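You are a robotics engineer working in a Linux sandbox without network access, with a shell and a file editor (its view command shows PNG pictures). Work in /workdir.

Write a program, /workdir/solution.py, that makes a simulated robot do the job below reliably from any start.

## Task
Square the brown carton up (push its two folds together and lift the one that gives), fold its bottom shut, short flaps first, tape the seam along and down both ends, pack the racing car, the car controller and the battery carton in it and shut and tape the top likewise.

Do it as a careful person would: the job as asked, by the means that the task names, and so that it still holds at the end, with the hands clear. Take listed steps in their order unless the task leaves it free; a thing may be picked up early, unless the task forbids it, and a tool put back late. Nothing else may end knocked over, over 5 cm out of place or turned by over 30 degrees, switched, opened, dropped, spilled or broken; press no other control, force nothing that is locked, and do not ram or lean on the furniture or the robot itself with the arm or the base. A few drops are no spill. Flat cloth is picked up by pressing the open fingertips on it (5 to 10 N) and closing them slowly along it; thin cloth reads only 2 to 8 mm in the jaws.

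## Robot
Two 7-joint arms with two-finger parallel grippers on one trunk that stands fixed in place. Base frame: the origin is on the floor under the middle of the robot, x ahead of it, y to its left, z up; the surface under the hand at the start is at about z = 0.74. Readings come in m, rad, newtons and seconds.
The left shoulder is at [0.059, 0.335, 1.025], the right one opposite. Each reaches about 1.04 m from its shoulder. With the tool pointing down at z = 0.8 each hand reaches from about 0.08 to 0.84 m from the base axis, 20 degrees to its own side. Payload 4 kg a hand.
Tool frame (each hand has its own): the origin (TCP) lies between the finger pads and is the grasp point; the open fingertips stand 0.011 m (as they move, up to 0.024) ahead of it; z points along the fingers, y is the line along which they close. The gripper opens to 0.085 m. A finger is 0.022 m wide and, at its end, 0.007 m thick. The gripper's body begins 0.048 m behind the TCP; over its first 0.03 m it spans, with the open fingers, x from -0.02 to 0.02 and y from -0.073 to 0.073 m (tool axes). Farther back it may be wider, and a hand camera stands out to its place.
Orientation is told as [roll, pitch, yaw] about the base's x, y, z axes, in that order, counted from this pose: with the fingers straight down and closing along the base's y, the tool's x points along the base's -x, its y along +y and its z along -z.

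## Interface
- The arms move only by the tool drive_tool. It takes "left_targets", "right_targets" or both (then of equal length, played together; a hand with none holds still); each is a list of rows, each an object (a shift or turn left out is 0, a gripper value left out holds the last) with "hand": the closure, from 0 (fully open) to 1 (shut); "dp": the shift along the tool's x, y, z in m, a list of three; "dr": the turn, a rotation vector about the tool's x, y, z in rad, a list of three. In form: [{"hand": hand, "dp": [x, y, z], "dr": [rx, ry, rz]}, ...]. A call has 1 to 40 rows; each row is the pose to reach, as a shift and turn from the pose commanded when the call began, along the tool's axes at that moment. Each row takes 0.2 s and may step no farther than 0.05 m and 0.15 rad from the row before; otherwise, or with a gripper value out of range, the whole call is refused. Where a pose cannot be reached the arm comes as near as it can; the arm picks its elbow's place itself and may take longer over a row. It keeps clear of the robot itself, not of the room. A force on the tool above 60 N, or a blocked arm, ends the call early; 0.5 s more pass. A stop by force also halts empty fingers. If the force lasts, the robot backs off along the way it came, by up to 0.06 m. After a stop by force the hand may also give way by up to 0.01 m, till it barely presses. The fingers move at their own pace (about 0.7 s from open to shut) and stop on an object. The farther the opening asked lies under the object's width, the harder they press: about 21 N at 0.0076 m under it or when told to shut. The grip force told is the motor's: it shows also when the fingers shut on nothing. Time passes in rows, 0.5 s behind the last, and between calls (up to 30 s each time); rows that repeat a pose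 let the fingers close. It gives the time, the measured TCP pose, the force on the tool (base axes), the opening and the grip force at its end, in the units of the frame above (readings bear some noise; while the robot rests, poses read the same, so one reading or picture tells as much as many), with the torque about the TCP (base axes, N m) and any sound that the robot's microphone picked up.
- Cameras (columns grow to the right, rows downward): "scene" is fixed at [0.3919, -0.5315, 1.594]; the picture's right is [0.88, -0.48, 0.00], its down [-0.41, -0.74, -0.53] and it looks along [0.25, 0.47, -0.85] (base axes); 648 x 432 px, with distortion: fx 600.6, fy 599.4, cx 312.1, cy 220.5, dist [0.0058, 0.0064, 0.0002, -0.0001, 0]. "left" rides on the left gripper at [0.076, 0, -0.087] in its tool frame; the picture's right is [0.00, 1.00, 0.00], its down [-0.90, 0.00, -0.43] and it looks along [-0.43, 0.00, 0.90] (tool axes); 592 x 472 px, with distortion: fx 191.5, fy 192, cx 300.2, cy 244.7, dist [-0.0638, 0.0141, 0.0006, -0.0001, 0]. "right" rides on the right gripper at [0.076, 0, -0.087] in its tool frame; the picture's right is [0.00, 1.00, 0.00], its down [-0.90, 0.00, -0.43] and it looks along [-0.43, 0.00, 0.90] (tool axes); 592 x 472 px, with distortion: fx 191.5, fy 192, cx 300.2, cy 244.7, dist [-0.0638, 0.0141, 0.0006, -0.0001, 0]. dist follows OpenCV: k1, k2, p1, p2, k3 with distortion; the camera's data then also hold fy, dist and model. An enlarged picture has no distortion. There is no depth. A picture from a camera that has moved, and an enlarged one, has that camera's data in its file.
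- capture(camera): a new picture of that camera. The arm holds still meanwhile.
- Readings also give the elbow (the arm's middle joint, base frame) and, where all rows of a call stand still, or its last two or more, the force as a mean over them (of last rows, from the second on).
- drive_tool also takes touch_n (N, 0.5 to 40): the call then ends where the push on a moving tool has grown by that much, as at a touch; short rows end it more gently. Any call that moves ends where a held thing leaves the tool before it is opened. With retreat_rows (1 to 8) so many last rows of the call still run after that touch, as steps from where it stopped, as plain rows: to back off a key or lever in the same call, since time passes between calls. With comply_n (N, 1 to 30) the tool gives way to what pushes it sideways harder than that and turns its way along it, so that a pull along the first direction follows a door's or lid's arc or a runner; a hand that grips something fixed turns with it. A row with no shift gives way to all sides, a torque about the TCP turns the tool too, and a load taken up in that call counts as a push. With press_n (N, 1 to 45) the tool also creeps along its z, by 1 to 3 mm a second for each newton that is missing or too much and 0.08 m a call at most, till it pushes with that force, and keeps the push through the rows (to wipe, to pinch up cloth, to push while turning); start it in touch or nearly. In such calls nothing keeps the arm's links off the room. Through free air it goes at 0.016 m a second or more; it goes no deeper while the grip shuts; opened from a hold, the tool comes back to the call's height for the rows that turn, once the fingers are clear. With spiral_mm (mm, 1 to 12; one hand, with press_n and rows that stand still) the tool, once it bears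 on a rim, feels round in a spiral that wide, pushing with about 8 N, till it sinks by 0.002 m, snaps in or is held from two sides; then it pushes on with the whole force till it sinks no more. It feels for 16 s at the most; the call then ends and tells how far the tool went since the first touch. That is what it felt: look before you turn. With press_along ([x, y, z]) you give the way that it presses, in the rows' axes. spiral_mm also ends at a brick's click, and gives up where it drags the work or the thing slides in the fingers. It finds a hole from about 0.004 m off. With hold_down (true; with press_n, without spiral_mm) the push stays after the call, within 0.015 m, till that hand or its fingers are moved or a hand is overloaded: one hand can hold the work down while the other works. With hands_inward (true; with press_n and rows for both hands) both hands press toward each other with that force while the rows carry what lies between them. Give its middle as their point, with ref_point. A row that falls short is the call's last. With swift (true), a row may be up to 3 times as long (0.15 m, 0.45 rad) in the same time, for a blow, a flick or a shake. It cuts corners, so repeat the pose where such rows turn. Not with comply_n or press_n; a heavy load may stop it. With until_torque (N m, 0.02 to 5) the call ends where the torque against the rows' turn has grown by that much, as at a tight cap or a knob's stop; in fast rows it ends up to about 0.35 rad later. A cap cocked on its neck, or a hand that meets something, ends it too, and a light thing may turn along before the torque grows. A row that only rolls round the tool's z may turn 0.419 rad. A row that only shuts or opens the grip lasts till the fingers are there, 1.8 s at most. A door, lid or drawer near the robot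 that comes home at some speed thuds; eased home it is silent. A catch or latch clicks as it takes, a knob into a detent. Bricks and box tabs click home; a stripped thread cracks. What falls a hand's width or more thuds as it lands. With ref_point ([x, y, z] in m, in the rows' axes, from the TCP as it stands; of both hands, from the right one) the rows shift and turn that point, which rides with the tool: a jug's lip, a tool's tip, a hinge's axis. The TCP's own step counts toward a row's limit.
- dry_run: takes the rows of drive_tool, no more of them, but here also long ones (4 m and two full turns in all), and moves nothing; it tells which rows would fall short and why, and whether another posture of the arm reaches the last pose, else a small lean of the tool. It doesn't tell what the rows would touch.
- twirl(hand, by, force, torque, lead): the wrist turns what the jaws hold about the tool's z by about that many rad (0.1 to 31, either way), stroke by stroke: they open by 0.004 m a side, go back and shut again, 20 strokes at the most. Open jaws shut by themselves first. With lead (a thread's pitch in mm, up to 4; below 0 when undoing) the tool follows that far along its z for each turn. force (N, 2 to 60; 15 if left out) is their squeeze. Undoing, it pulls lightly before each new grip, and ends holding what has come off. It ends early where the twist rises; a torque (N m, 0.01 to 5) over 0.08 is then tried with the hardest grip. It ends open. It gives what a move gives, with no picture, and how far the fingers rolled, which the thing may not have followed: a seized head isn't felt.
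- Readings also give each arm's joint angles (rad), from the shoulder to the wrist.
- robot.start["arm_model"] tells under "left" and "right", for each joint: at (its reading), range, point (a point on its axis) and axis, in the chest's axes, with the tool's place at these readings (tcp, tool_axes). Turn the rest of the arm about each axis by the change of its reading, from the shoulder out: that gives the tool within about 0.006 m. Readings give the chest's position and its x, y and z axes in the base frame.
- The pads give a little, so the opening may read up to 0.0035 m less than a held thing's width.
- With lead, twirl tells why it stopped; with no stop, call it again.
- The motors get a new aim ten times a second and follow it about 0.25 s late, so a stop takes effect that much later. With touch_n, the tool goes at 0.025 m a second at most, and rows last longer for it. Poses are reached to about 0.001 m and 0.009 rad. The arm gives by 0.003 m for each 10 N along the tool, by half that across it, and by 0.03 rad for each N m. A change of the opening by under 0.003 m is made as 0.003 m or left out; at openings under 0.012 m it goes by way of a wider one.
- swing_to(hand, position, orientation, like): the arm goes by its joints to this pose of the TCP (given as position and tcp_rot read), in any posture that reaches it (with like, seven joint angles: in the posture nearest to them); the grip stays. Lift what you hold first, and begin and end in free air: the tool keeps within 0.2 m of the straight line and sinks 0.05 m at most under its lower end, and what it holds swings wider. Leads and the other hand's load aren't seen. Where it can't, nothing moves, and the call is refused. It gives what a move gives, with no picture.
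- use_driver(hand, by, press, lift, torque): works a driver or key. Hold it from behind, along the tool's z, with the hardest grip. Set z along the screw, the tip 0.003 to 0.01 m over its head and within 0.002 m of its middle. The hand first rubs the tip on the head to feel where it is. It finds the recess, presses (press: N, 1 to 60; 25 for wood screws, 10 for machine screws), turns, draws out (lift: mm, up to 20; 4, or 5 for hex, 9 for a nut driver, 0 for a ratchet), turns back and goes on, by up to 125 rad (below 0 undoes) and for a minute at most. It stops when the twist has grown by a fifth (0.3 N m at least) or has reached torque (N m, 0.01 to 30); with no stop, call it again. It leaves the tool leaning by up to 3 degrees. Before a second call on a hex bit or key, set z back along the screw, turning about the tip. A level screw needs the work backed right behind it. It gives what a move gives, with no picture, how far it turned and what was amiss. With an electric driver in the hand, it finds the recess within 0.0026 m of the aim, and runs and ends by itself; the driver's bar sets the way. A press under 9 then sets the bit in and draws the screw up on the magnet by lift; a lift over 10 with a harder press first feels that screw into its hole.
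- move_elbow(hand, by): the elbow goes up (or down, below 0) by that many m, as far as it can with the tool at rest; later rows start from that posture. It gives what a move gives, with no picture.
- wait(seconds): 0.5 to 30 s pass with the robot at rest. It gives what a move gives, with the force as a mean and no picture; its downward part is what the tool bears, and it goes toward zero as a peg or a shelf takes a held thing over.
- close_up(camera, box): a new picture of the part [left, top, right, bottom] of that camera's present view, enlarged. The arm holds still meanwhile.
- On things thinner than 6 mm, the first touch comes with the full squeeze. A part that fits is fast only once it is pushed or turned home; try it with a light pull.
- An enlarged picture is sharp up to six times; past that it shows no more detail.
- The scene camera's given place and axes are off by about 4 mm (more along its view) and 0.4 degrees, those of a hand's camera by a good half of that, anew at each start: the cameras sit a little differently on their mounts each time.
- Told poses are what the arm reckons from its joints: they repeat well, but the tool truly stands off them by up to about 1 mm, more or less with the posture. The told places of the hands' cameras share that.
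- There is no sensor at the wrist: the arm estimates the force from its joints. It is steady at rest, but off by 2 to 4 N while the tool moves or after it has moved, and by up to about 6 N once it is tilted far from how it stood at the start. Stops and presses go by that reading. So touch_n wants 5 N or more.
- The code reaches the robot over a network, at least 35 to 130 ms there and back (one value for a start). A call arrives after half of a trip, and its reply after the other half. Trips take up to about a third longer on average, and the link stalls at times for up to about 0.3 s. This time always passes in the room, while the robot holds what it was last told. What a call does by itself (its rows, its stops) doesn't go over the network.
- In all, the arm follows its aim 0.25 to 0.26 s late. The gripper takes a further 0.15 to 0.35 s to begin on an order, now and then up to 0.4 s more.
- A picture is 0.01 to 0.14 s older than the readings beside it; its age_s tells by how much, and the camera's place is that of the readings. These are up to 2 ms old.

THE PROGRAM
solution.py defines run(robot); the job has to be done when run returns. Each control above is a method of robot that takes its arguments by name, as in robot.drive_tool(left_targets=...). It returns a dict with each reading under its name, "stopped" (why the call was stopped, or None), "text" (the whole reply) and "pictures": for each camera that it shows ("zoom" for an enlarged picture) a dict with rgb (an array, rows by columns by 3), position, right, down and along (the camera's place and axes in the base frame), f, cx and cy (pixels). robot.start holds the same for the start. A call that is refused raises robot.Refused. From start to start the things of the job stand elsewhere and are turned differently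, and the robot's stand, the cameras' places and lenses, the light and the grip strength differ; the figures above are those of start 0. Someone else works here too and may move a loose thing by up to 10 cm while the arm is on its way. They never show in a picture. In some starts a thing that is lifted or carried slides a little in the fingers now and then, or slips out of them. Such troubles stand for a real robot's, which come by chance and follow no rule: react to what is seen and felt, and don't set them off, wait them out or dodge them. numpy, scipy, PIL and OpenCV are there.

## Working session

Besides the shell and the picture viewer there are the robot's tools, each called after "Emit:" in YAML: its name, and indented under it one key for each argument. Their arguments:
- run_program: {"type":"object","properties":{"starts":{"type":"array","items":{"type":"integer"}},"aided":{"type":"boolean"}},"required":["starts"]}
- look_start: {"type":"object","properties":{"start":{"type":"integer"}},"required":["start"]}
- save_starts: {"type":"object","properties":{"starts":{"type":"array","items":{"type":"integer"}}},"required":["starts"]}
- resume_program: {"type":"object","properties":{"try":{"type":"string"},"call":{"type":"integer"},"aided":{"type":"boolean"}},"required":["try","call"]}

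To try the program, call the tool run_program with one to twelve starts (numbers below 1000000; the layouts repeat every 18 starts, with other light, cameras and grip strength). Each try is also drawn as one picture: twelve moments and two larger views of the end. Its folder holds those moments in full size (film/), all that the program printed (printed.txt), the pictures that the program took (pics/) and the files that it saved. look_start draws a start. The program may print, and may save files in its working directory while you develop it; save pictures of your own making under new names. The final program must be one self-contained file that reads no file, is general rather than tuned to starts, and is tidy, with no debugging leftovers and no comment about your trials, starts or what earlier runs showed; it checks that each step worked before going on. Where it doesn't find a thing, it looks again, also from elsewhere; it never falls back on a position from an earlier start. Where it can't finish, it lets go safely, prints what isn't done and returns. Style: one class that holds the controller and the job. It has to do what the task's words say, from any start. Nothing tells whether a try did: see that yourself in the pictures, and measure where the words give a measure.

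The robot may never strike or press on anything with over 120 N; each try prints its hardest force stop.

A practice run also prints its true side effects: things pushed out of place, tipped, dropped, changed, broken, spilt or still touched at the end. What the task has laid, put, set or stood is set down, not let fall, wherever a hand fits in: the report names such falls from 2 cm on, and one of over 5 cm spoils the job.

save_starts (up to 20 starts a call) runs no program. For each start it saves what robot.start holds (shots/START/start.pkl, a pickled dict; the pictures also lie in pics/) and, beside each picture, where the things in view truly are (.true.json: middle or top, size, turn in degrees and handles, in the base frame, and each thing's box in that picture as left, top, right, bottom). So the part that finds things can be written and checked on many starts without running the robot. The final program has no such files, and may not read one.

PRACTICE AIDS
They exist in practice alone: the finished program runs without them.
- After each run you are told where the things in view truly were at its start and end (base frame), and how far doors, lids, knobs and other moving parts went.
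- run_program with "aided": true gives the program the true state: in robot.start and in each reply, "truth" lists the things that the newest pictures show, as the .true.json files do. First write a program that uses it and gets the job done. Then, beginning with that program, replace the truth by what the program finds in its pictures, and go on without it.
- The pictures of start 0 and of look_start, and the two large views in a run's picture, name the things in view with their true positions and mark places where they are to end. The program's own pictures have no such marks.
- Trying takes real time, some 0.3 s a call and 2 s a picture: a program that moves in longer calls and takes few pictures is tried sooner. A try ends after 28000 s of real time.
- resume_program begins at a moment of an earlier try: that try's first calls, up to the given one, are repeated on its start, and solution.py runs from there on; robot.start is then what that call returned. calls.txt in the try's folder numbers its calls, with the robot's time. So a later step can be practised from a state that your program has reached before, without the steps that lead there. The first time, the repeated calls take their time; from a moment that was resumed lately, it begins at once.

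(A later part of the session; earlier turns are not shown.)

```bash
cd /workdir; ls; ls src runs | head -80; wc -l src/*.py
```

```text
dev
pics
runs
shots
solution.py
src
start0
tmp
runs:
002_start0
003_start0
004_start9
005_start9
006_start13
007_start13
008_start13
009_start13
010_start13
011_start13
012_start13
013_start13
014_start13
015_start13
016_start13
017_start13
018_start13
019_start13
020_start13
021_start13
022_start13
023_start13
024_start13
025_start13
026_start13
027_start13
028_start13
029_start13
030_start13
031_start13
032_start13
033_start13
034_start13
035_start13
036_start13
037_start13
038_start13
039_start13
040_start13
041_start13

src:
a_head.py
b_arms.py
c_sight.py
d_carton.py
dev.py
e_tape.py
f_goods.py
fake.py
g_job.py
mk.sh
  126 src/a_head.py
  191 src/b_arms.py
   41 src/c_sight.py
  183 src/d_carton.py
   49 src/dev.py
   90 src/e_tape.py
   72 src/f_goods.py
   42 src/fake.py
   60 src/g_job.py
  854 total
```

```bash
cd /workdir; cat src/a_head.py src/b_arms.py
```

```text
"""Make up a carton, pack it and tape it shut with a two-armed robot.

Lengths are in metres and angles in degrees. A pose is (position, axes). The carton's own
axes are s (along the seam, away from the robot), l (to the left of that) and z (up).
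"""
import math
import re

import cv2
import numpy as np
from scipy.optimize import least_squares
from scipy.spatial.transform import Rotation

X, Y, Z = np.eye(3)
HANDS = ("left", "right")
TABLE = 0.74

# Gripper and arm
JAWS = 0.0853                   # full opening
FINGER = (0.011, 0.007)         # half width and thickness of a fingertip
WRIST = 0.3095                  # from the TCP back to the wrist
REACH = 0.70                    # from shoulder to wrist, with some to spare
CAMERA = np.array([0.076, 0.0, -0.087])

# Carton, from crease to crease
LONG, SHORT, DEEP, FLAP, BOARD = 0.24, 0.17, 0.101, 0.085, 0.0035
ON_FLAPS = TABLE + FLAP + DEEP / 2 + 0.0005     # height of the walls' middle, standing on open flaps
ON_BOTTOM = TABLE + DEEP / 2 + 0.002            # ... and on the taped bottom

# Where both arms can do the work: x, y and the heading of the carton's length
FLAT_PLACE = (0.47, -0.20, 90.0)
WORK_PLACE = (0.48, -0.16, 17.0)
PARKING = [(0.375, y) for y in (0.31, 0.40, 0.49, 0.58, 0.22)]
GUN_STAND = (0.63, -0.53, 10.0)

# Goods: length, width, height, height of the fingertips on them, place (s, l) in the carton
GOODS = {
    "racing car": dict(size=(0.122, 0.055, 0.036), tips=0.008, slot=(0.040, 0.004)),
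    "car controller": dict(size=(0.104, 0.038, 0.032), tips=0.006, slot=(-0.021, 0.010)),
    "battery carton": dict(size=(0.060, 0.032, 0.053), tips=0.014, slot=(-0.069, 0.0)),
}

# Tape gun, lying on its side plate: x from handle to head, z up, origin in its middle
GUN_GRIP = np.array([-0.040, -0.0175, -0.003])
GUN_HEEL = np.array([0.1415, -0.062, -0.029])
GUN_ROLLER = np.array([0.1415, -0.050, 0.0])
GUN_HUB = np.array([0.037, 0.0095, 0.029])
ROLLER_RADIUS = 0.012
GUN_SLANT = 16.0                # the pads hold more twist when they lie aslant on the handle


def sin(angle):
    return math.sin(math.radians(angle))


def cos(angle):
    return math.cos(math.radians(angle))


def wrap(angle, period=360.0):
    return (angle + period / 2) % period - period / 2


def unit(v):
    return np.asarray(v, float) / np.linalg.norm(v)


def heading(angle):
    return np.array([cos(angle), sin(angle), 0.0])


def bearing(v):
    return math.degrees(math.atan2(v[1], v[0]))


def spin(axis, angle):
    return Rotation.from_rotvec(np.asarray(axis, float) * math.radians(angle)).as_matrix()


def axes(z, x):
    """Tool axes with the fingers along z and the camera on the side of x."""
    z = unit(z)
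    x = unit(x - z * (x @ z))
    return np.column_stack([x, np.cross(z, x), z])


def leaning(toward, angle, camera):
    """Tool axes with the fingers down and the wrist leaning toward a level direction."""
    return axes(-cos(angle) * Z - sin(angle) * toward, camera)


def shifted(pose, by):
    return pose[0] + by, pose[1]


def tip_length(opening):
    """How far the fingertips stand ahead of the TCP."""
    return 0.0242 - 0.057 * (1 - math.sqrt(1 - ((opening / 2 - 0.0045) / 0.057) ** 2))


def fingertip(point, tool, push, opening=0.0, finger=0):
    """The pose in which a fingertip touches a point of a surface that it pushes along push.

    With finger = +1 or -1 only the finger on that side of the tool's y axis counts.
    """
    side = np.clip(6 * push @ tool, -1, 1)
    if finger:
        across = finger * (opening + FINGER[1]) / 2 + side[1] * FINGER[1] / 2
    else:
        across = side[1] * (opening / 2 + FINGER[1])
    return point - tool @ np.array([side[0] * FINGER[0], across, tip_length(opening)]), tool


class Packer:
    """The controller of both arms and the job that they do."""

    def __init__(self, robot):
        self.robot = robot
        self.state = robot.start
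        self.aim = {hand: self.pose(hand) for hand in HANDS}     # what the robot was last told
        self.goal = dict(self.aim)                               # what the job wants held
        self.sounds = []
        self.arms = {hand: self.arm_model(hand) for hand in HANDS}
        self.goods = {}
        self.gun_home = None
        self.gun_in_hand = None

    # ------------------------------------------------------------------ readings and arm model

    def pose(self, hand):
        turn = Rotation.from_euler("xyz", self.state[hand + "_tcp_rot"]).as_matrix()
        return np.array(self.state[hand + "_position"]), turn @ np.diag([-1.0, 1.0, -1.0])

    def force(self, hand):
        return np.array(self.state[hand + "_wrist_force"])

    def opening(self, hand):
        return self.state[hand + "_grip_width"]

    def joints(self, hand):
        return np.array(self.state[hand + "_joint angles"])

    def arm_model(self, hand):
        model = self.state["arm_model"][hand]
        chest, turn = np.array(self.state["chest position"]), np.array(self.state["chest axes"]).T
        axis = np.array([turn @ unit(a) for a in model["axis"]])
        tool = Rotation.from_matrix(turn @ np.array(model["tool_axes"]).T).as_matrix()
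        return dict(at=np.array(model["at"]), range=np.array(model["range"]), axis=axis, tool=tool,
                    point=np.array(model["point"]) @ turn.T + chest, tcp=turn @ model["tcp"] + chest)

    def forward(self, hand, joints):
        """The tool's pose, and a point on each joint's axis with its direction."""
        arm = self.arms[hand]
        turns = Rotation.from_rotvec(arm["axis"] * (joints - arm["at"])[:, None]).as_matrix()
        turn, shift, points, directions = np.eye(3), np.zeros(3), [], []
        for point, axis, own in zip(arm["point"], arm["axis"], turns):
            points.append(turn @ point + shift)
            directions.append(turn @ axis)
            shift = shift + turn @ (point - own @ point)
            turn = turn @ own
        return turn @ arm["tcp"] + shift, turn @ arm["tool"], np.array(points), np.array(directions)

    def inverse(self, hand, pose, joints):
        """Joint angles near the given ones for a pose, and by how much they miss it."""
        low, high = (self.arms[hand]["range"] + [0.04, -0.04]).T
        for _ in range(30):
            position, tool, points, directions = self.forward(hand, joints)
            error = np.r_[pose[0] - position, 0.3 * Rotation.from_matrix(pose[1] @ tool.T).as_rotvec()]
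            miss = np.linalg.norm(error)
            if miss < 3e-4:
                break
            jacobian = np.vstack([np.cross(directions, position - points).T, 0.3 * directions.T])
            for _ in range(2):
                damped = jacobian @ jacobian.T + (1e-4 + 0.02 * miss ** 2) * np.eye(6)
                change = jacobian.T @ np.linalg.solve(damped, error)
                jacobian[:, ((joints <= low) & (change < 0)) | ((joints >= high) & (change > 0))] = 0
            joints = np.clip(joints + change * 0.5 / max(0.5, np.abs(change).max()), low, high)
        return joints, miss

    def shortfall(self, hand, poses, joints=None):
        """The worst miss along a row of poses, and the joint angles at its end."""
        joints, worst = self.joints(hand) if joints is None else joints, 0.0
        for pose in poses:
            joints, miss = self.inverse(hand, pose, joints)
            worst = max(worst, miss)
        return worst, joints

    def wrist_distance(self, hand, pose):
        return np.linalg.norm(pose[0] - WRIST * pose[1][:, 2] - self.arms[hand]["point"][1])

    def within_reach(self, hand, place, camera, least=0.0):
        """The pose place(tool axes) with the wrist leaning to its shoulder as far as reach asks."""
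        toward = unit((self.arms[hand]["point"][1] - place(axes(-Z, camera))[0]) * [1, 1, 0])
        for angle in np.arange(least, 46, 3):
            pose = place(leaning(toward, angle, camera))
            if self.wrist_distance(hand, pose) < REACH:
                break
        return pose

    # ------------------------------------------------------------------ moving

    @staticmethod
    def between(start, end, share):
        turn = Rotation.from_matrix(start[1].T @ end[1]).as_rotvec()
        return start[0] + share * (end[0] - start[0]), start[1] @ Rotation.from_rotvec(share * turn).as_matrix()

    @staticmethod
    def rows_needed(start, end, step, turn=0.135):
        angle = Rotation.from_matrix(start[1].T @ end[1]).magnitude()
        return max(1, math.ceil(np.linalg.norm(end[0] - start[0]) / step), math.ceil(angle / turn))

    def move(self, left=None, right=None, step=0.04, jaws=None, carrying=False, **options):
        """Drive through poses (one or a list for each hand) and return why it ended early, or None.

        jaws gives openings by hand. A hand without poses keeps its goal, and with it its push.
        The robot also stops when open fingers leave what they pressed on; only with carrying
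        does that mean a loss.
        """
        paths = {hand: path if isinstance(path, list) else [self.goal[hand] if path is None else path]
                 for hand, path in zip(HANDS, (left, right))}
        ways = [{hand: path[min(i, len(path) - 1)] for hand, path in paths.items()}
                for i in range(max(map(len, paths.values())))]
        while ways:
            rows, last = [], self.aim
            for way in ways:
                count = max(self.rows_needed(last[hand], way[hand], step) for hand in HANDS)
                rows += [{hand: self.between(last[hand], way[hand], (k + 1) / count) for hand in HANDS}
                         for k in range(count)]
                last = way
            stop = self.drive(rows[:40], jaws or {}, options)
            done = 40
            if stop:
                if carrying or "held thing" not in stop:
                    self.goal = dict(self.aim)
                    return stop
                done = min(int(re.search(r"row (\d+)", stop).group(1)), len(rows) - 1)
            ways = rows[done:]
        self.goal = dict(self.aim)
        return None

    def drive(self, rows, jaws, options):
        targets = {}
        for hand in HANDS:
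            position, tool = self.aim[hand]
            grip = {"hand": float(np.clip(1 - jaws[hand] / JAWS, 0, 1))} if hand in jaws else {}
            own = [dict(grip, dp=(tool.T @ (row[hand][0] - position)).round(6).tolist(),
                        dr=Rotation.from_matrix(tool.T @ row[hand][1]).as_rotvec().round(6).tolist())
                   for row in rows]
            if grip or any(any(row["dp"] + row["dr"]) for row in own):
                targets[hand + "_targets"] = own
        if not targets:
            return None
        self.state = self.robot.drive_tool(**targets, **options)
        lines = self.state["text"].split("\n")
        self.sounds += [line for line in lines if line.startswith("heard")]
        stop = self.state["stopped"] or next((line for line in lines if "out of reach" in line), None)
        self.aim = {hand: self.pose(hand) for hand in HANDS} if stop else rows[-1]
        return stop

    def go(self, left=None, right=None, **options):
        """A move that has to get to its end."""
        stop = self.move(left, right, **options)
        if stop:
            raise RuntimeError("a move ended early: " + stop)

    def grip(self, hand, opening):
        self.go(jaws={hand: opening})

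    def lift(self, hand, by, **options):
        self.go(**{hand: shifted(self.goal[hand], by * Z)}, **options)

    @staticmethod
    def sweep(start, end, count=None, long_way=False):
        """Poses that swing the fingers the shortest way and roll about them the short or long way."""
        axis = np.cross(start[1][:, 2], end[1][:, 2])
        swing = math.degrees(math.atan2(np.linalg.norm(axis), start[1][:, 2] @ end[1][:, 2]))
        axis = axis / max(np.linalg.norm(axis), 1e-9)
        roll = bearing(((spin(axis, swing) @ start[1]).T @ end[1])[:, 0])
        roll -= math.copysign(360, roll) * long_way
        count = count or 1 + int(max(np.linalg.norm(end[0] - start[0]) / 0.039, math.hypot(swing, roll) / 7.5))
        return [(start[0] + share * (end[0] - start[0]), spin(axis, swing * share) @ start[1] @ spin(Z, roll * share))
                for share in np.arange(1, count + 1) / count]

    def route(self, hand, end, start=None, joints=None):
        """Cost, roll direction and last joint angles of the better way to a pose."""
        start, choices = start or self.goal[hand], []
        for long_way in (False, True):
            count = len(self.sweep(start, end, None, long_way)) // 4 + 1
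            miss, last = self.shortfall(hand, self.sweep(start, end, count, long_way), joints)
            choices.append((100 * max(miss - 0.001, 0) + max(abs(last[6]) - 2.7, 0) + 0.02 * long_way, long_way, last))
            if choices[0][0] < 0.02:
                break
        return min(choices, key=lambda choice: choice[0])

    def travel(self, left=None, right=None, **options):
        """Go through free air, rolling each wrist the way that its joint allows."""
        ends = {hand: end for hand, end in zip(HANDS, (left, right)) if end is not None}
        long_way = {hand: self.route(hand, end)[1] for hand, end in ends.items()}
        count = max(len(self.sweep(self.goal[hand], end, None, long_way[hand])) for hand, end in ends.items())
        return self.move(**{hand: self.sweep(self.goal[hand], end, count, long_way[hand])
                            for hand, end in ends.items()}, **options)

    def reach(self, left=None, right=None, **options):
        """A travel that has to get to its end."""
        stop = self.travel(left, right, **options)
        if stop:
            raise RuntimeError("a move ended early: " + stop)

    def aside(self, hand):
        """The pose in which a hand waits clear of the work."""
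        if hand == "left":
            return np.array([0.40, 0.22, 1.05]), axes(-Z, heading(330))
        return np.array([0.46, -0.48, 1.05]), axes(-Z, heading(0))

    def view(self, hand, eye, camera):
        """The pose that puts a hand's camera at eye, on the side of the given direction."""
        return self.within_reach(hand, lambda tool: (eye - tool @ CAMERA, tool), camera)
```

```bash
cd /workdir; cat src/c_sight.py src/d_carton.py src/e_tape.py
```

```text
    # ------------------------------------------------------------------ looking

    def picture(self, camera):
        return self.robot.capture(camera=camera)["pictures"][camera]

    def survey(self):
        self.reach(self.view("left", np.array([0.56, 0.10, 1.17]), heading(180)),
                   self.view("right", np.array([0.52, -0.30, 1.17]), heading(180)), jaws={"left": 0, "right": 0})
        self.see_all([self.picture(camera) for camera in ("left", "right", "scene")])

    def find_good(self, name):
        x, y, _ = self.goods[name]
        self.reach(self.view("left", np.array([x - 0.02, y, TABLE + 0.27]), heading(200)))
        return self.see_good(name, self.picture("left"))

    def find_gun(self):
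        x, y, _ = self.gun_home or self.gun_seen
        self.reach(right=self.view("right", np.array([x, y, TABLE + 0.3]), heading(10)), jaws={"right": 0})
        return self.see_gun(self.picture("right"))

    def find_carton(self, shape, guess):
        guess = guess or self.carton_seen
        middle, s, l = self.frame(guess, TABLE)
        if shape == "flat":
            pose = self.view("right", middle + 0.03 * X + 0.42 * Z, X)
        elif shape in ("lying", "standing"):
            pose = self.view("right", middle + 0.1 * X - 0.17 * Y + 0.44 * Z, X)
        elif shape == "open":
            pose = self.view("right", middle + 0.06 * X - 0.15 * Y + 0.4 * Z, X)
        else:
            pose = self.view("right", middle + 0.1 * s - 0.17 * l + (0.36 if shape == "bottom up" else 0.3) * Z, s)
        self.reach(right=pose, jaws={"right": 0})
        return self.see_carton(shape, guess, [self.picture("right")] + [self.picture("left")] * (shape in ("bottom up", "shut")))

    def check_tape(self, height):
        middle, s, l = self.frame(self.place, height + DEEP / 2)
        self.reach(self.view("left", middle - 0.2 * s + 0.03 * l + 0.2 * Z, -s), self.aside("right"), jaws={"left": 0, "right": 0})
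        self.picture("left")
        self.reach(self.aside("left"), self.view("right", middle + 0.2 * s - 0.03 * l + 0.18 * Z, s))
        self.picture("right")

    # ------------------------------------------------------------------ setting the carton up

    @staticmethod
    def frame(place, height):
        """The middle of a carton at a place (x, y, heading), and its s and l axes."""
        return np.array([place[0], place[1], height]), heading(place[2]), heading(place[2] + 90)

    @staticmethod
    def near(place, other, distance, angle, period=180.0):
        return math.dist(place[:2], other[:2]) < distance and abs(wrap(place[2] - other[2], period)) < angle

    def slide_flat(self, place):
        """Press two fingertips on the flat carton and slide it toward the place where it is opened."""
        turn = float(np.clip(wrap(FLAT_PLACE[2] - place[2]), -105, 105))
        start, end = np.array([*place[:2], TABLE + 2 * BOARD]), np.array([*FLAT_PLACE[:2], TABLE + 2 * BOARD])

        def touch(hand, share, height):
            side = 1 if hand == "left" else -1
            point = start + min(1, 2 * share) * (end - start) + height * Z
            point = point + side * 0.112 * heading(90 + turn * (np.clip(1.5 * share - 0.5, 0, 1) - 0.5))
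            return fingertip(point, tools[hand], -Z)

        tools = {"left": axes(-Z, Y), "right": axes(-Z, X)}
        for hand in HANDS:
            spot = touch(hand, 0, 0)[0] - tip_length(0) * Z
            tools[hand] = self.within_reach(hand, lambda tool: fingertip(spot + 0.05 * Z, tool, -Z),
                                            tools[hand][:, 0], 12 * (hand == "left"))[1]
        self.reach(*[touch(hand, 0, 0.05) for hand in HANDS], jaws={"left": 0, "right": 0})
        self.go(*[touch(hand, 0, -0.004) for hand in HANDS], step=0.012)
        self.go(*[[touch(hand, share, -0.004) for share in np.linspace(0, 1, 25)] for hand in HANDS], step=0.02)
        self.go(*[touch(hand, 1, 0.03) for hand in HANDS], step=0.012)
        self.go(*[touch(hand, 1, 0.15) for hand in HANDS])

    def square_up(self, place):
        """Push the two folds together, lift the one that gives, and bend the sleeve past square."""
        middle, s, l = self.frame(place, TABLE)
        crease = middle - (LONG - SHORT) / 2 * s + BOARD * Z

        def backstop(angle, squeeze, rise=0.0):
            lean = np.interp(angle, [20, 70], [0, 30])
            height = 0.001 + 0.022 * sin(lean)
            along = (LONG + SHORT) / 2 - squeeze + BOARD * sin(angle) - (height - 0.001) * cos(angle) / sin(angle)
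            tool = leaning(s, lean, s)
            return middle + along * s + (height + rise) * Z + tool @ [FINGER[0], 0, -tip_length(0.06)], tool

        def lifter(angle, squeeze, press=-0.005, rise=0.0):
            lean = np.interp(angle, [30, 60, 90, 150], [12, 15, 15, 8])
            tool = leaning(-s, lean, -l)
            fold = crease + SHORT * (sin(angle) * Z - cos(angle) * s)
            edge = fold - BOARD * (sin(angle) * s + cos(angle) * Z)
            drop = edge[2] - max(fold[2] + BOARD - JAWS * sin(lean) - press, TABLE + 0.003)
            point = edge - drop * Z + (drop * min(sin(lean) / cos(lean), cos(angle) / sin(angle)) + squeeze) * s
            return point + JAWS / 2 * (cos(lean) * s + sin(lean) * Z) - tip_length(JAWS) * tool[:, 2] + rise * Z, tool

        self.reach(backstop(2, -0.014, 0.08), lifter(2, -0.014, 0, 0.08), jaws={"left": 0.06, "right": JAWS})
        self.go(backstop(2, -0.014, 0.025), lifter(2, -0.014, 0, 0.025))
        self.go(backstop(2, -0.014), lifter(2, -0.014, 0), step=0.01)
        self.go(backstop(2, 0.027), lifter(2, 0.027), step=0.008)
        angles = np.arange(4.5, 92, 2.5)
        squeezes = np.interp(angles, [7, 20, 40, 70, 90], [0.027, 0.008, 0.003, 0.001, 0])
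        self.go(list(map(backstop, angles, squeezes)), list(map(lifter, angles, squeezes)))
        self.go(right=lifter(90, 0, 0.004))
        self.go(left=[shifted(self.goal["left"], 0.04 * s + 0.02 * Z), shifted(self.goal["left"], 0.12 * s + 0.2 * Z)])
        self.go(right=[lifter(angle, 0, 0.003) for angle in np.arange(92.5, 133, 2.5)])
        self.go(right=shifted(self.goal["right"], 0.096 * Z - 0.024 * s), step=0.005)
        self.go(right=shifted(self.goal["right"], 0.06 * Z - 0.1 * s))

    def stand_up(self, place):
        """Squeeze the lying sleeve between its short walls and stand it on its top flaps."""
        middle, s, l = self.frame(place, TABLE + (SHORT + BOARD) / 2)
        there = np.array([WORK_PLACE[0], WORK_PLACE[1], ON_FLAPS]) - middle

        def hands(gap, shift, angle=0):
            poses = []
            for side in (1, -1):
                tool = axes(-side * cos(18) * s - sin(18) * l, -l)
                point, _ = fingertip(0.028 * Z + side * (LONG / 2 + BOARD + gap) * s, tool, -side * s, 0.06)
                poses.append((middle + shift + spin(s, angle) @ point, spin(s, angle) @ tool))
            return poses

        self.reach(*hands(0.06, 0.16 * Z), jaws={"left": 0.06, "right": 0.06})
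        self.go(*hands(0.035, 0 * Z))
        self.go(*hands(-0.012, 0 * Z), step=0.007)
        self.go(*hands(-0.012, 0.09 * Z), step=0.02)
        ways = [hands(-0.012, 0.09 * Z + share * (there - 0.048 * Z), 90 * share) for share in np.linspace(0, 1, 19)]
        self.go(*map(list, zip(*ways)))
        self.go(*hands(-0.012, there + 0.001 * Z, 90), step=0.008)
        self.go(*hands(0.03, there, 90), step=0.007)
        self.go(*hands(0.09, there + 0.17 * Z, 90))

    def drag_by_flap(self, place, height):
        """Pinch the upright long flap on the left and take the open carton to the work place."""
        turn = wrap(WORK_PLACE[2] - place[2] + 20, 180) - 20
        start = np.array([place[0], place[1], WORK_PLACE[2] - turn])

        def pinch(share, rise=0.0):
            middle, s, l = self.frame(start + share * (WORK_PLACE - start), height)
            return middle + (SHORT + BOARD) / 2 * l + (DEEP / 2 + FLAP - 0.012 + rise) * Z, axes(-Z, s)

        self.reach(pinch(0, 0.06), self.aside("right"), jaws={"left": 0.05})
        self.go(pinch(0), step=0.02)
        self.grip("left", 0)
        self.go([pinch(share) for share in np.linspace(0, 1, 2 + int(abs(turn) / 4))], step=0.015)
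        self.grip("left", 0.04)
        self.lift("left", 0.06)

    def turn_over(self, place):
        """Squeeze the carton between its long walls and turn its taped bottom down."""
        def hands(gap, height, angle, at):
            middle, s, l = self.frame(at, height)
            poses = []
            for side in (1, -1):
                camera = spin(l, -angle) @ -Z
                slant = 24 * cos(angle)
                tool = axes(-side * cos(slant) * l + sin(slant) * camera, camera)
                point = middle + side * (SHORT / 2 + BOARD / 2 + gap) * l
                rolled = FINGER[0] * (abs(sin(slant)) * side * l + (cos(slant) - 1) * np.sign(slant) * camera)
                poses.append((point + rolled - tip_length(0.06) * tool[:, 2], tool))
            return poses

        place, high = np.array(place), TABLE + 0.205
        self.reach(*hands(0.08, ON_FLAPS + 0.12, 0, place), jaws={"left": 0.06, "right": 0.06})
        self.go(*hands(0.03, ON_FLAPS, 0, place))
        self.go(*hands(-0.012, ON_FLAPS, 0, place), step=0.007)
        self.go(*hands(-0.012, high, 0, place), step=0.02)
        ways = [hands(-0.012, high, 180 * share, place + share * (WORK_PLACE - place)) for share in np.linspace(0, 1, 31)]
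        self.go(*map(list, zip(*ways)))
        self.go(*hands(-0.012, ON_BOTTOM + 0.02, 180, WORK_PLACE), step=0.025)
        self.go(*hands(-0.012, ON_BOTTOM - 0.001, 180, WORK_PLACE), step=0.006)
        self.go(*hands(0.03, ON_BOTTOM, 180, WORK_PLACE), step=0.007)
        self.go(*hands(0.10, ON_BOTTOM + 0.2, 180, WORK_PLACE))

    # ------------------------------------------------------------------ folding

    @staticmethod
    def on_flap(hinge, inward, radius, angle, tool, clear=0.0, opening=0.0):
        """The pose of a fingertip on the outside of a flap that is folded in by an angle.

        Open fingers straddle the flap, and the outer one pushes it.
        """
        push = cos(angle) * inward - sin(angle) * Z
        point = hinge + radius * (sin(angle) * inward + cos(angle) * Z) - (BOARD / 2 + clear) * push
        return fingertip(point, tool, push, opening, -np.sign(inward @ tool[:, 1]) if opening else 0)

    def holding_flaps(self, place, height, along, rise, lean=20):
        """The left hand's pose with a finger on each long flap."""
        middle, s, _ = self.frame(place, height)
        return fingertip(middle + along * s + ((DEEP + BOARD) / 2 + rise) * Z, leaning(-s, lean, -s), -Z, 0.05)

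    def fold_flaps(self, place, height):
        """Fold the short flaps, then the long ones. The left hand ends holding them down."""
        middle, s, l = self.frame(place, height)
        short_level, long_level = middle + (DEEP / 2 - BOARD) * Z, middle + DEEP / 2 * Z

        def far(angle, clear=0.0):
            return self.on_flap(short_level + LONG / 2 * s + 0.012 * l, -s, 0.071, angle, leaning(l, 11, -l), clear, JAWS)

        def near(angle, clear=0.0):
            tool = leaning(-s, 20, heading(place[2] - 130))
            return self.on_flap(short_level - LONG / 2 * s - 0.015 * l, s, 0.048, angle, tool, clear)

        def right(angle, clear=0.0):
            return self.on_flap(long_level - SHORT / 2 * l + 0.04 * s, l, 0.056, angle, leaning(-l, 45, -l), clear)

        def left(angle, clear=0.0):
            return self.on_flap(long_level + SHORT / 2 * l - 0.06 * s, -l, 0.0565, angle, leaning(-s, 20, -s), clear, 0.05)

        self.reach(shifted(far(0, 0.025), 0.06 * Z), shifted(near(0, 0.025), 0.08 * Z), jaws={"left": JAWS, "right": 0})
        self.go(far(0, 0.02), near(0, 0.02), step=0.025)
        angles = np.arange(-4, 91, 4.7)
        self.go([far(angle) for angle in angles], [near(min(angle * 1.15, 96)) for angle in angles])
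        self.go(far(90, -0.003))
        self.go(right=[shifted(self.goal["right"], 0.04 * Z - 0.015 * s), shifted(self.goal["right"], 0.13 * Z - 0.03 * s)])
        self.go(right=[shifted(right(0, 0.05), 0.07 * Z - 0.08 * s), right(0, 0.03)])
        self.go(right=[right(angle) for angle in angles])
        self.go(right=right(90, -0.006), step=0.004)
        self.lift("left", 0.13)
        self.reach(shifted(left(0, 0.025), 0.07 * Z), jaws={"left": 0.05})
        self.go(left(0, 0.018), step=0.025)
        self.go([left(angle) for angle in angles])
        self.go(self.holding_flaps(place, height, -0.06, -0.009), step=0.004)
        self.go(right=[shifted(self.goal["right"], 0.02 * Z), shifted(self.goal["right"], 0.1 * Z - 0.08 * l)])

    # ------------------------------------------------------------------ taping

    def holding_gun(self, point, gun_axes, part):
        """The right hand's pose that puts a part of the gun at a point."""
        origin, turn = self.gun_in_hand
        tool = gun_axes @ turn.T
        return point - tool @ (origin + turn @ part), tool

    def gun_roll(self, place):
        """Poses that slide the gun from a place to its stand and tip it up on the way.

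        Its head rests on the table meanwhile, since the pads can't hold it out level.
        """
        heel = np.array([place[0], place[1], TABLE - GUN_HEEL[2]]) + spin(Z, place[2]) @ GUN_HEEL
        stand = np.array([GUN_STAND[0], GUN_STAND[1], TABLE])
        poses = []
        for share in np.linspace(0, 1, 21):
            turn = spin(Z, place[2] + share * wrap(GUN_STAND[2] - place[2]))
            tipped = spin(X, np.interp(share, [0, 0.3, 1], [0, 8, 60]))
            poses.append(self.holding_gun(heel + share * (stand - heel), turn @ tipped, GUN_HEEL))
        return poses

    def take_gun(self, place):
        turn = (np.diag([1.0, -1.0, -1.0]) @ spin(Y, GUN_SLANT)).T
        self.gun_in_hand = (-turn @ GUN_GRIP, turn)
        path = self.gun_roll(place)
        self.reach(right=shifted(path[0], 0.1 * Z), jaws={"right": 0.055})
        self.go(right=shifted(path[0], 0.05 * Z))
        self.go(right=path[0], step=0.012)
        self.grip("right", 0)
        self.go(right=[shifted(pose, 0.0005 * Z) for pose in path], carrying=True)
        self.lift("right", 0.05, step=0.02, carrying=True)

    def return_gun(self):
        path = self.gun_roll(self.gun_home)[::-1]
        self.reach(right=shifted(path[0], 0.05 * Z), carrying=True)
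        self.go(right=path[0], step=0.012)
        self.go(right=path)
        self.grip("right", 0.055)
        self.lift("right", 0.15)

    def tape_seam(self, place, height):
        """Roll tape up the far wall, along the seam and down the near wall, and cut it there."""
        middle, s, l = self.frame(place, height)
        top, end = middle + (DEEP + BOARD) / 2 * Z, (LONG + BOARD) / 2

        def gun(along, rise, angle, across=0.0):
            """The roller's axis at a point, the handle at an angle above the way of the stroke."""
            head, back = cos(angle) * s - sin(angle) * Z, sin(angle) * s + cos(angle) * Z
            gun_axes = np.column_stack([head, back, np.cross(head, back)])
            return self.holding_gun(top + along * s + rise * Z + across * l, gun_axes, GUN_ROLLER)

        def corner(side, round_by, press, angle):
            radius = ROLLER_RADIUS - press
            return gun(side * (end + radius * cos(round_by)), radius * sin(round_by), angle)

        wall = end + ROLLER_RADIUS
        self.reach(right=gun(wall + 0.02, -0.02, 80, -0.17), carrying=True)
        self.go(right=gun(wall + 0.015, -0.066, 90), carrying=True)
        self.check_gun()
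        self.go(right=gun(wall - 0.011, -0.066, 90), step=0.006)
        self.note("pressed")
        self.go(right=gun(wall - 0.013, -0.002, 90), step=0.005)
        self.note("wall")
        self.go(right=[corner(1, *row, 90) for row in ((0, 0.011), (20, 0.007), (40, 0.003), (60, 0.002), (90, 0.003))])
        self.note("corner")
        self.go(right=gun(0.04, ROLLER_RADIUS - 0.003, 82), step=0.008)
        self.note("top")
        self.go(left=[shifted(self.goal["left"], 0.04 * Z), shifted(self.goal["left"], 0.06 * Z + 0.19 * l)])
        self.go(right=[gun(0.04 - 0.125 * k, ROLLER_RADIUS - 0.003 - 0.004 * k, 82 - 40 * k) for k in np.linspace(0, 1, 16)])
        self.note("top2")
        behind = shifted(self.holding_flaps(place, height, 0.06, 0, 0), 0.02 * l)
        self.go(left=[shifted(behind, 0.05 * Z + 0.15 * l), shifted(behind, 0.03 * Z)])
        self.go(left=shifted(behind, -0.007 * Z), step=0.01)
        self.go(right=[gun(-0.085 - (end - 0.085) * k, ROLLER_RADIUS - 0.007, 42 - 14 * k) for k in np.linspace(0, 1, 7)])
        self.note("edge")
        self.go(right=[corner(-1, *row, 28) for row in ((70, 0.006), (50, 0.005), (30, 0.005), (15, 0.006), (0, 0.007))])
        self.note("corner2")
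        self.go(right=gun(0.008 - wall, -0.056, 28), step=0.005)
        self.note("down")
        self.go(right=gun(0.003 - wall, -0.056, 46))
        for angle in (50, 53, 56, 59):
            self.go(right=gun(0.003 - wall, -0.056, angle))
            self.note("cut%d" % angle)
            if "snap" in self.state["text"]:
                break
        self.go(right=gun(-0.025 - wall, -0.05, angle), step=0.01)
        self.go(left=[shifted(behind, 0.04 * Z), shifted(behind, 0.1 * Z + 0.2 * l)])
        self.go(right=[gun(-0.02 - wall, 0.03, 60), gun(-0.05, 0.04, 50, -0.16)], carrying=True)
```

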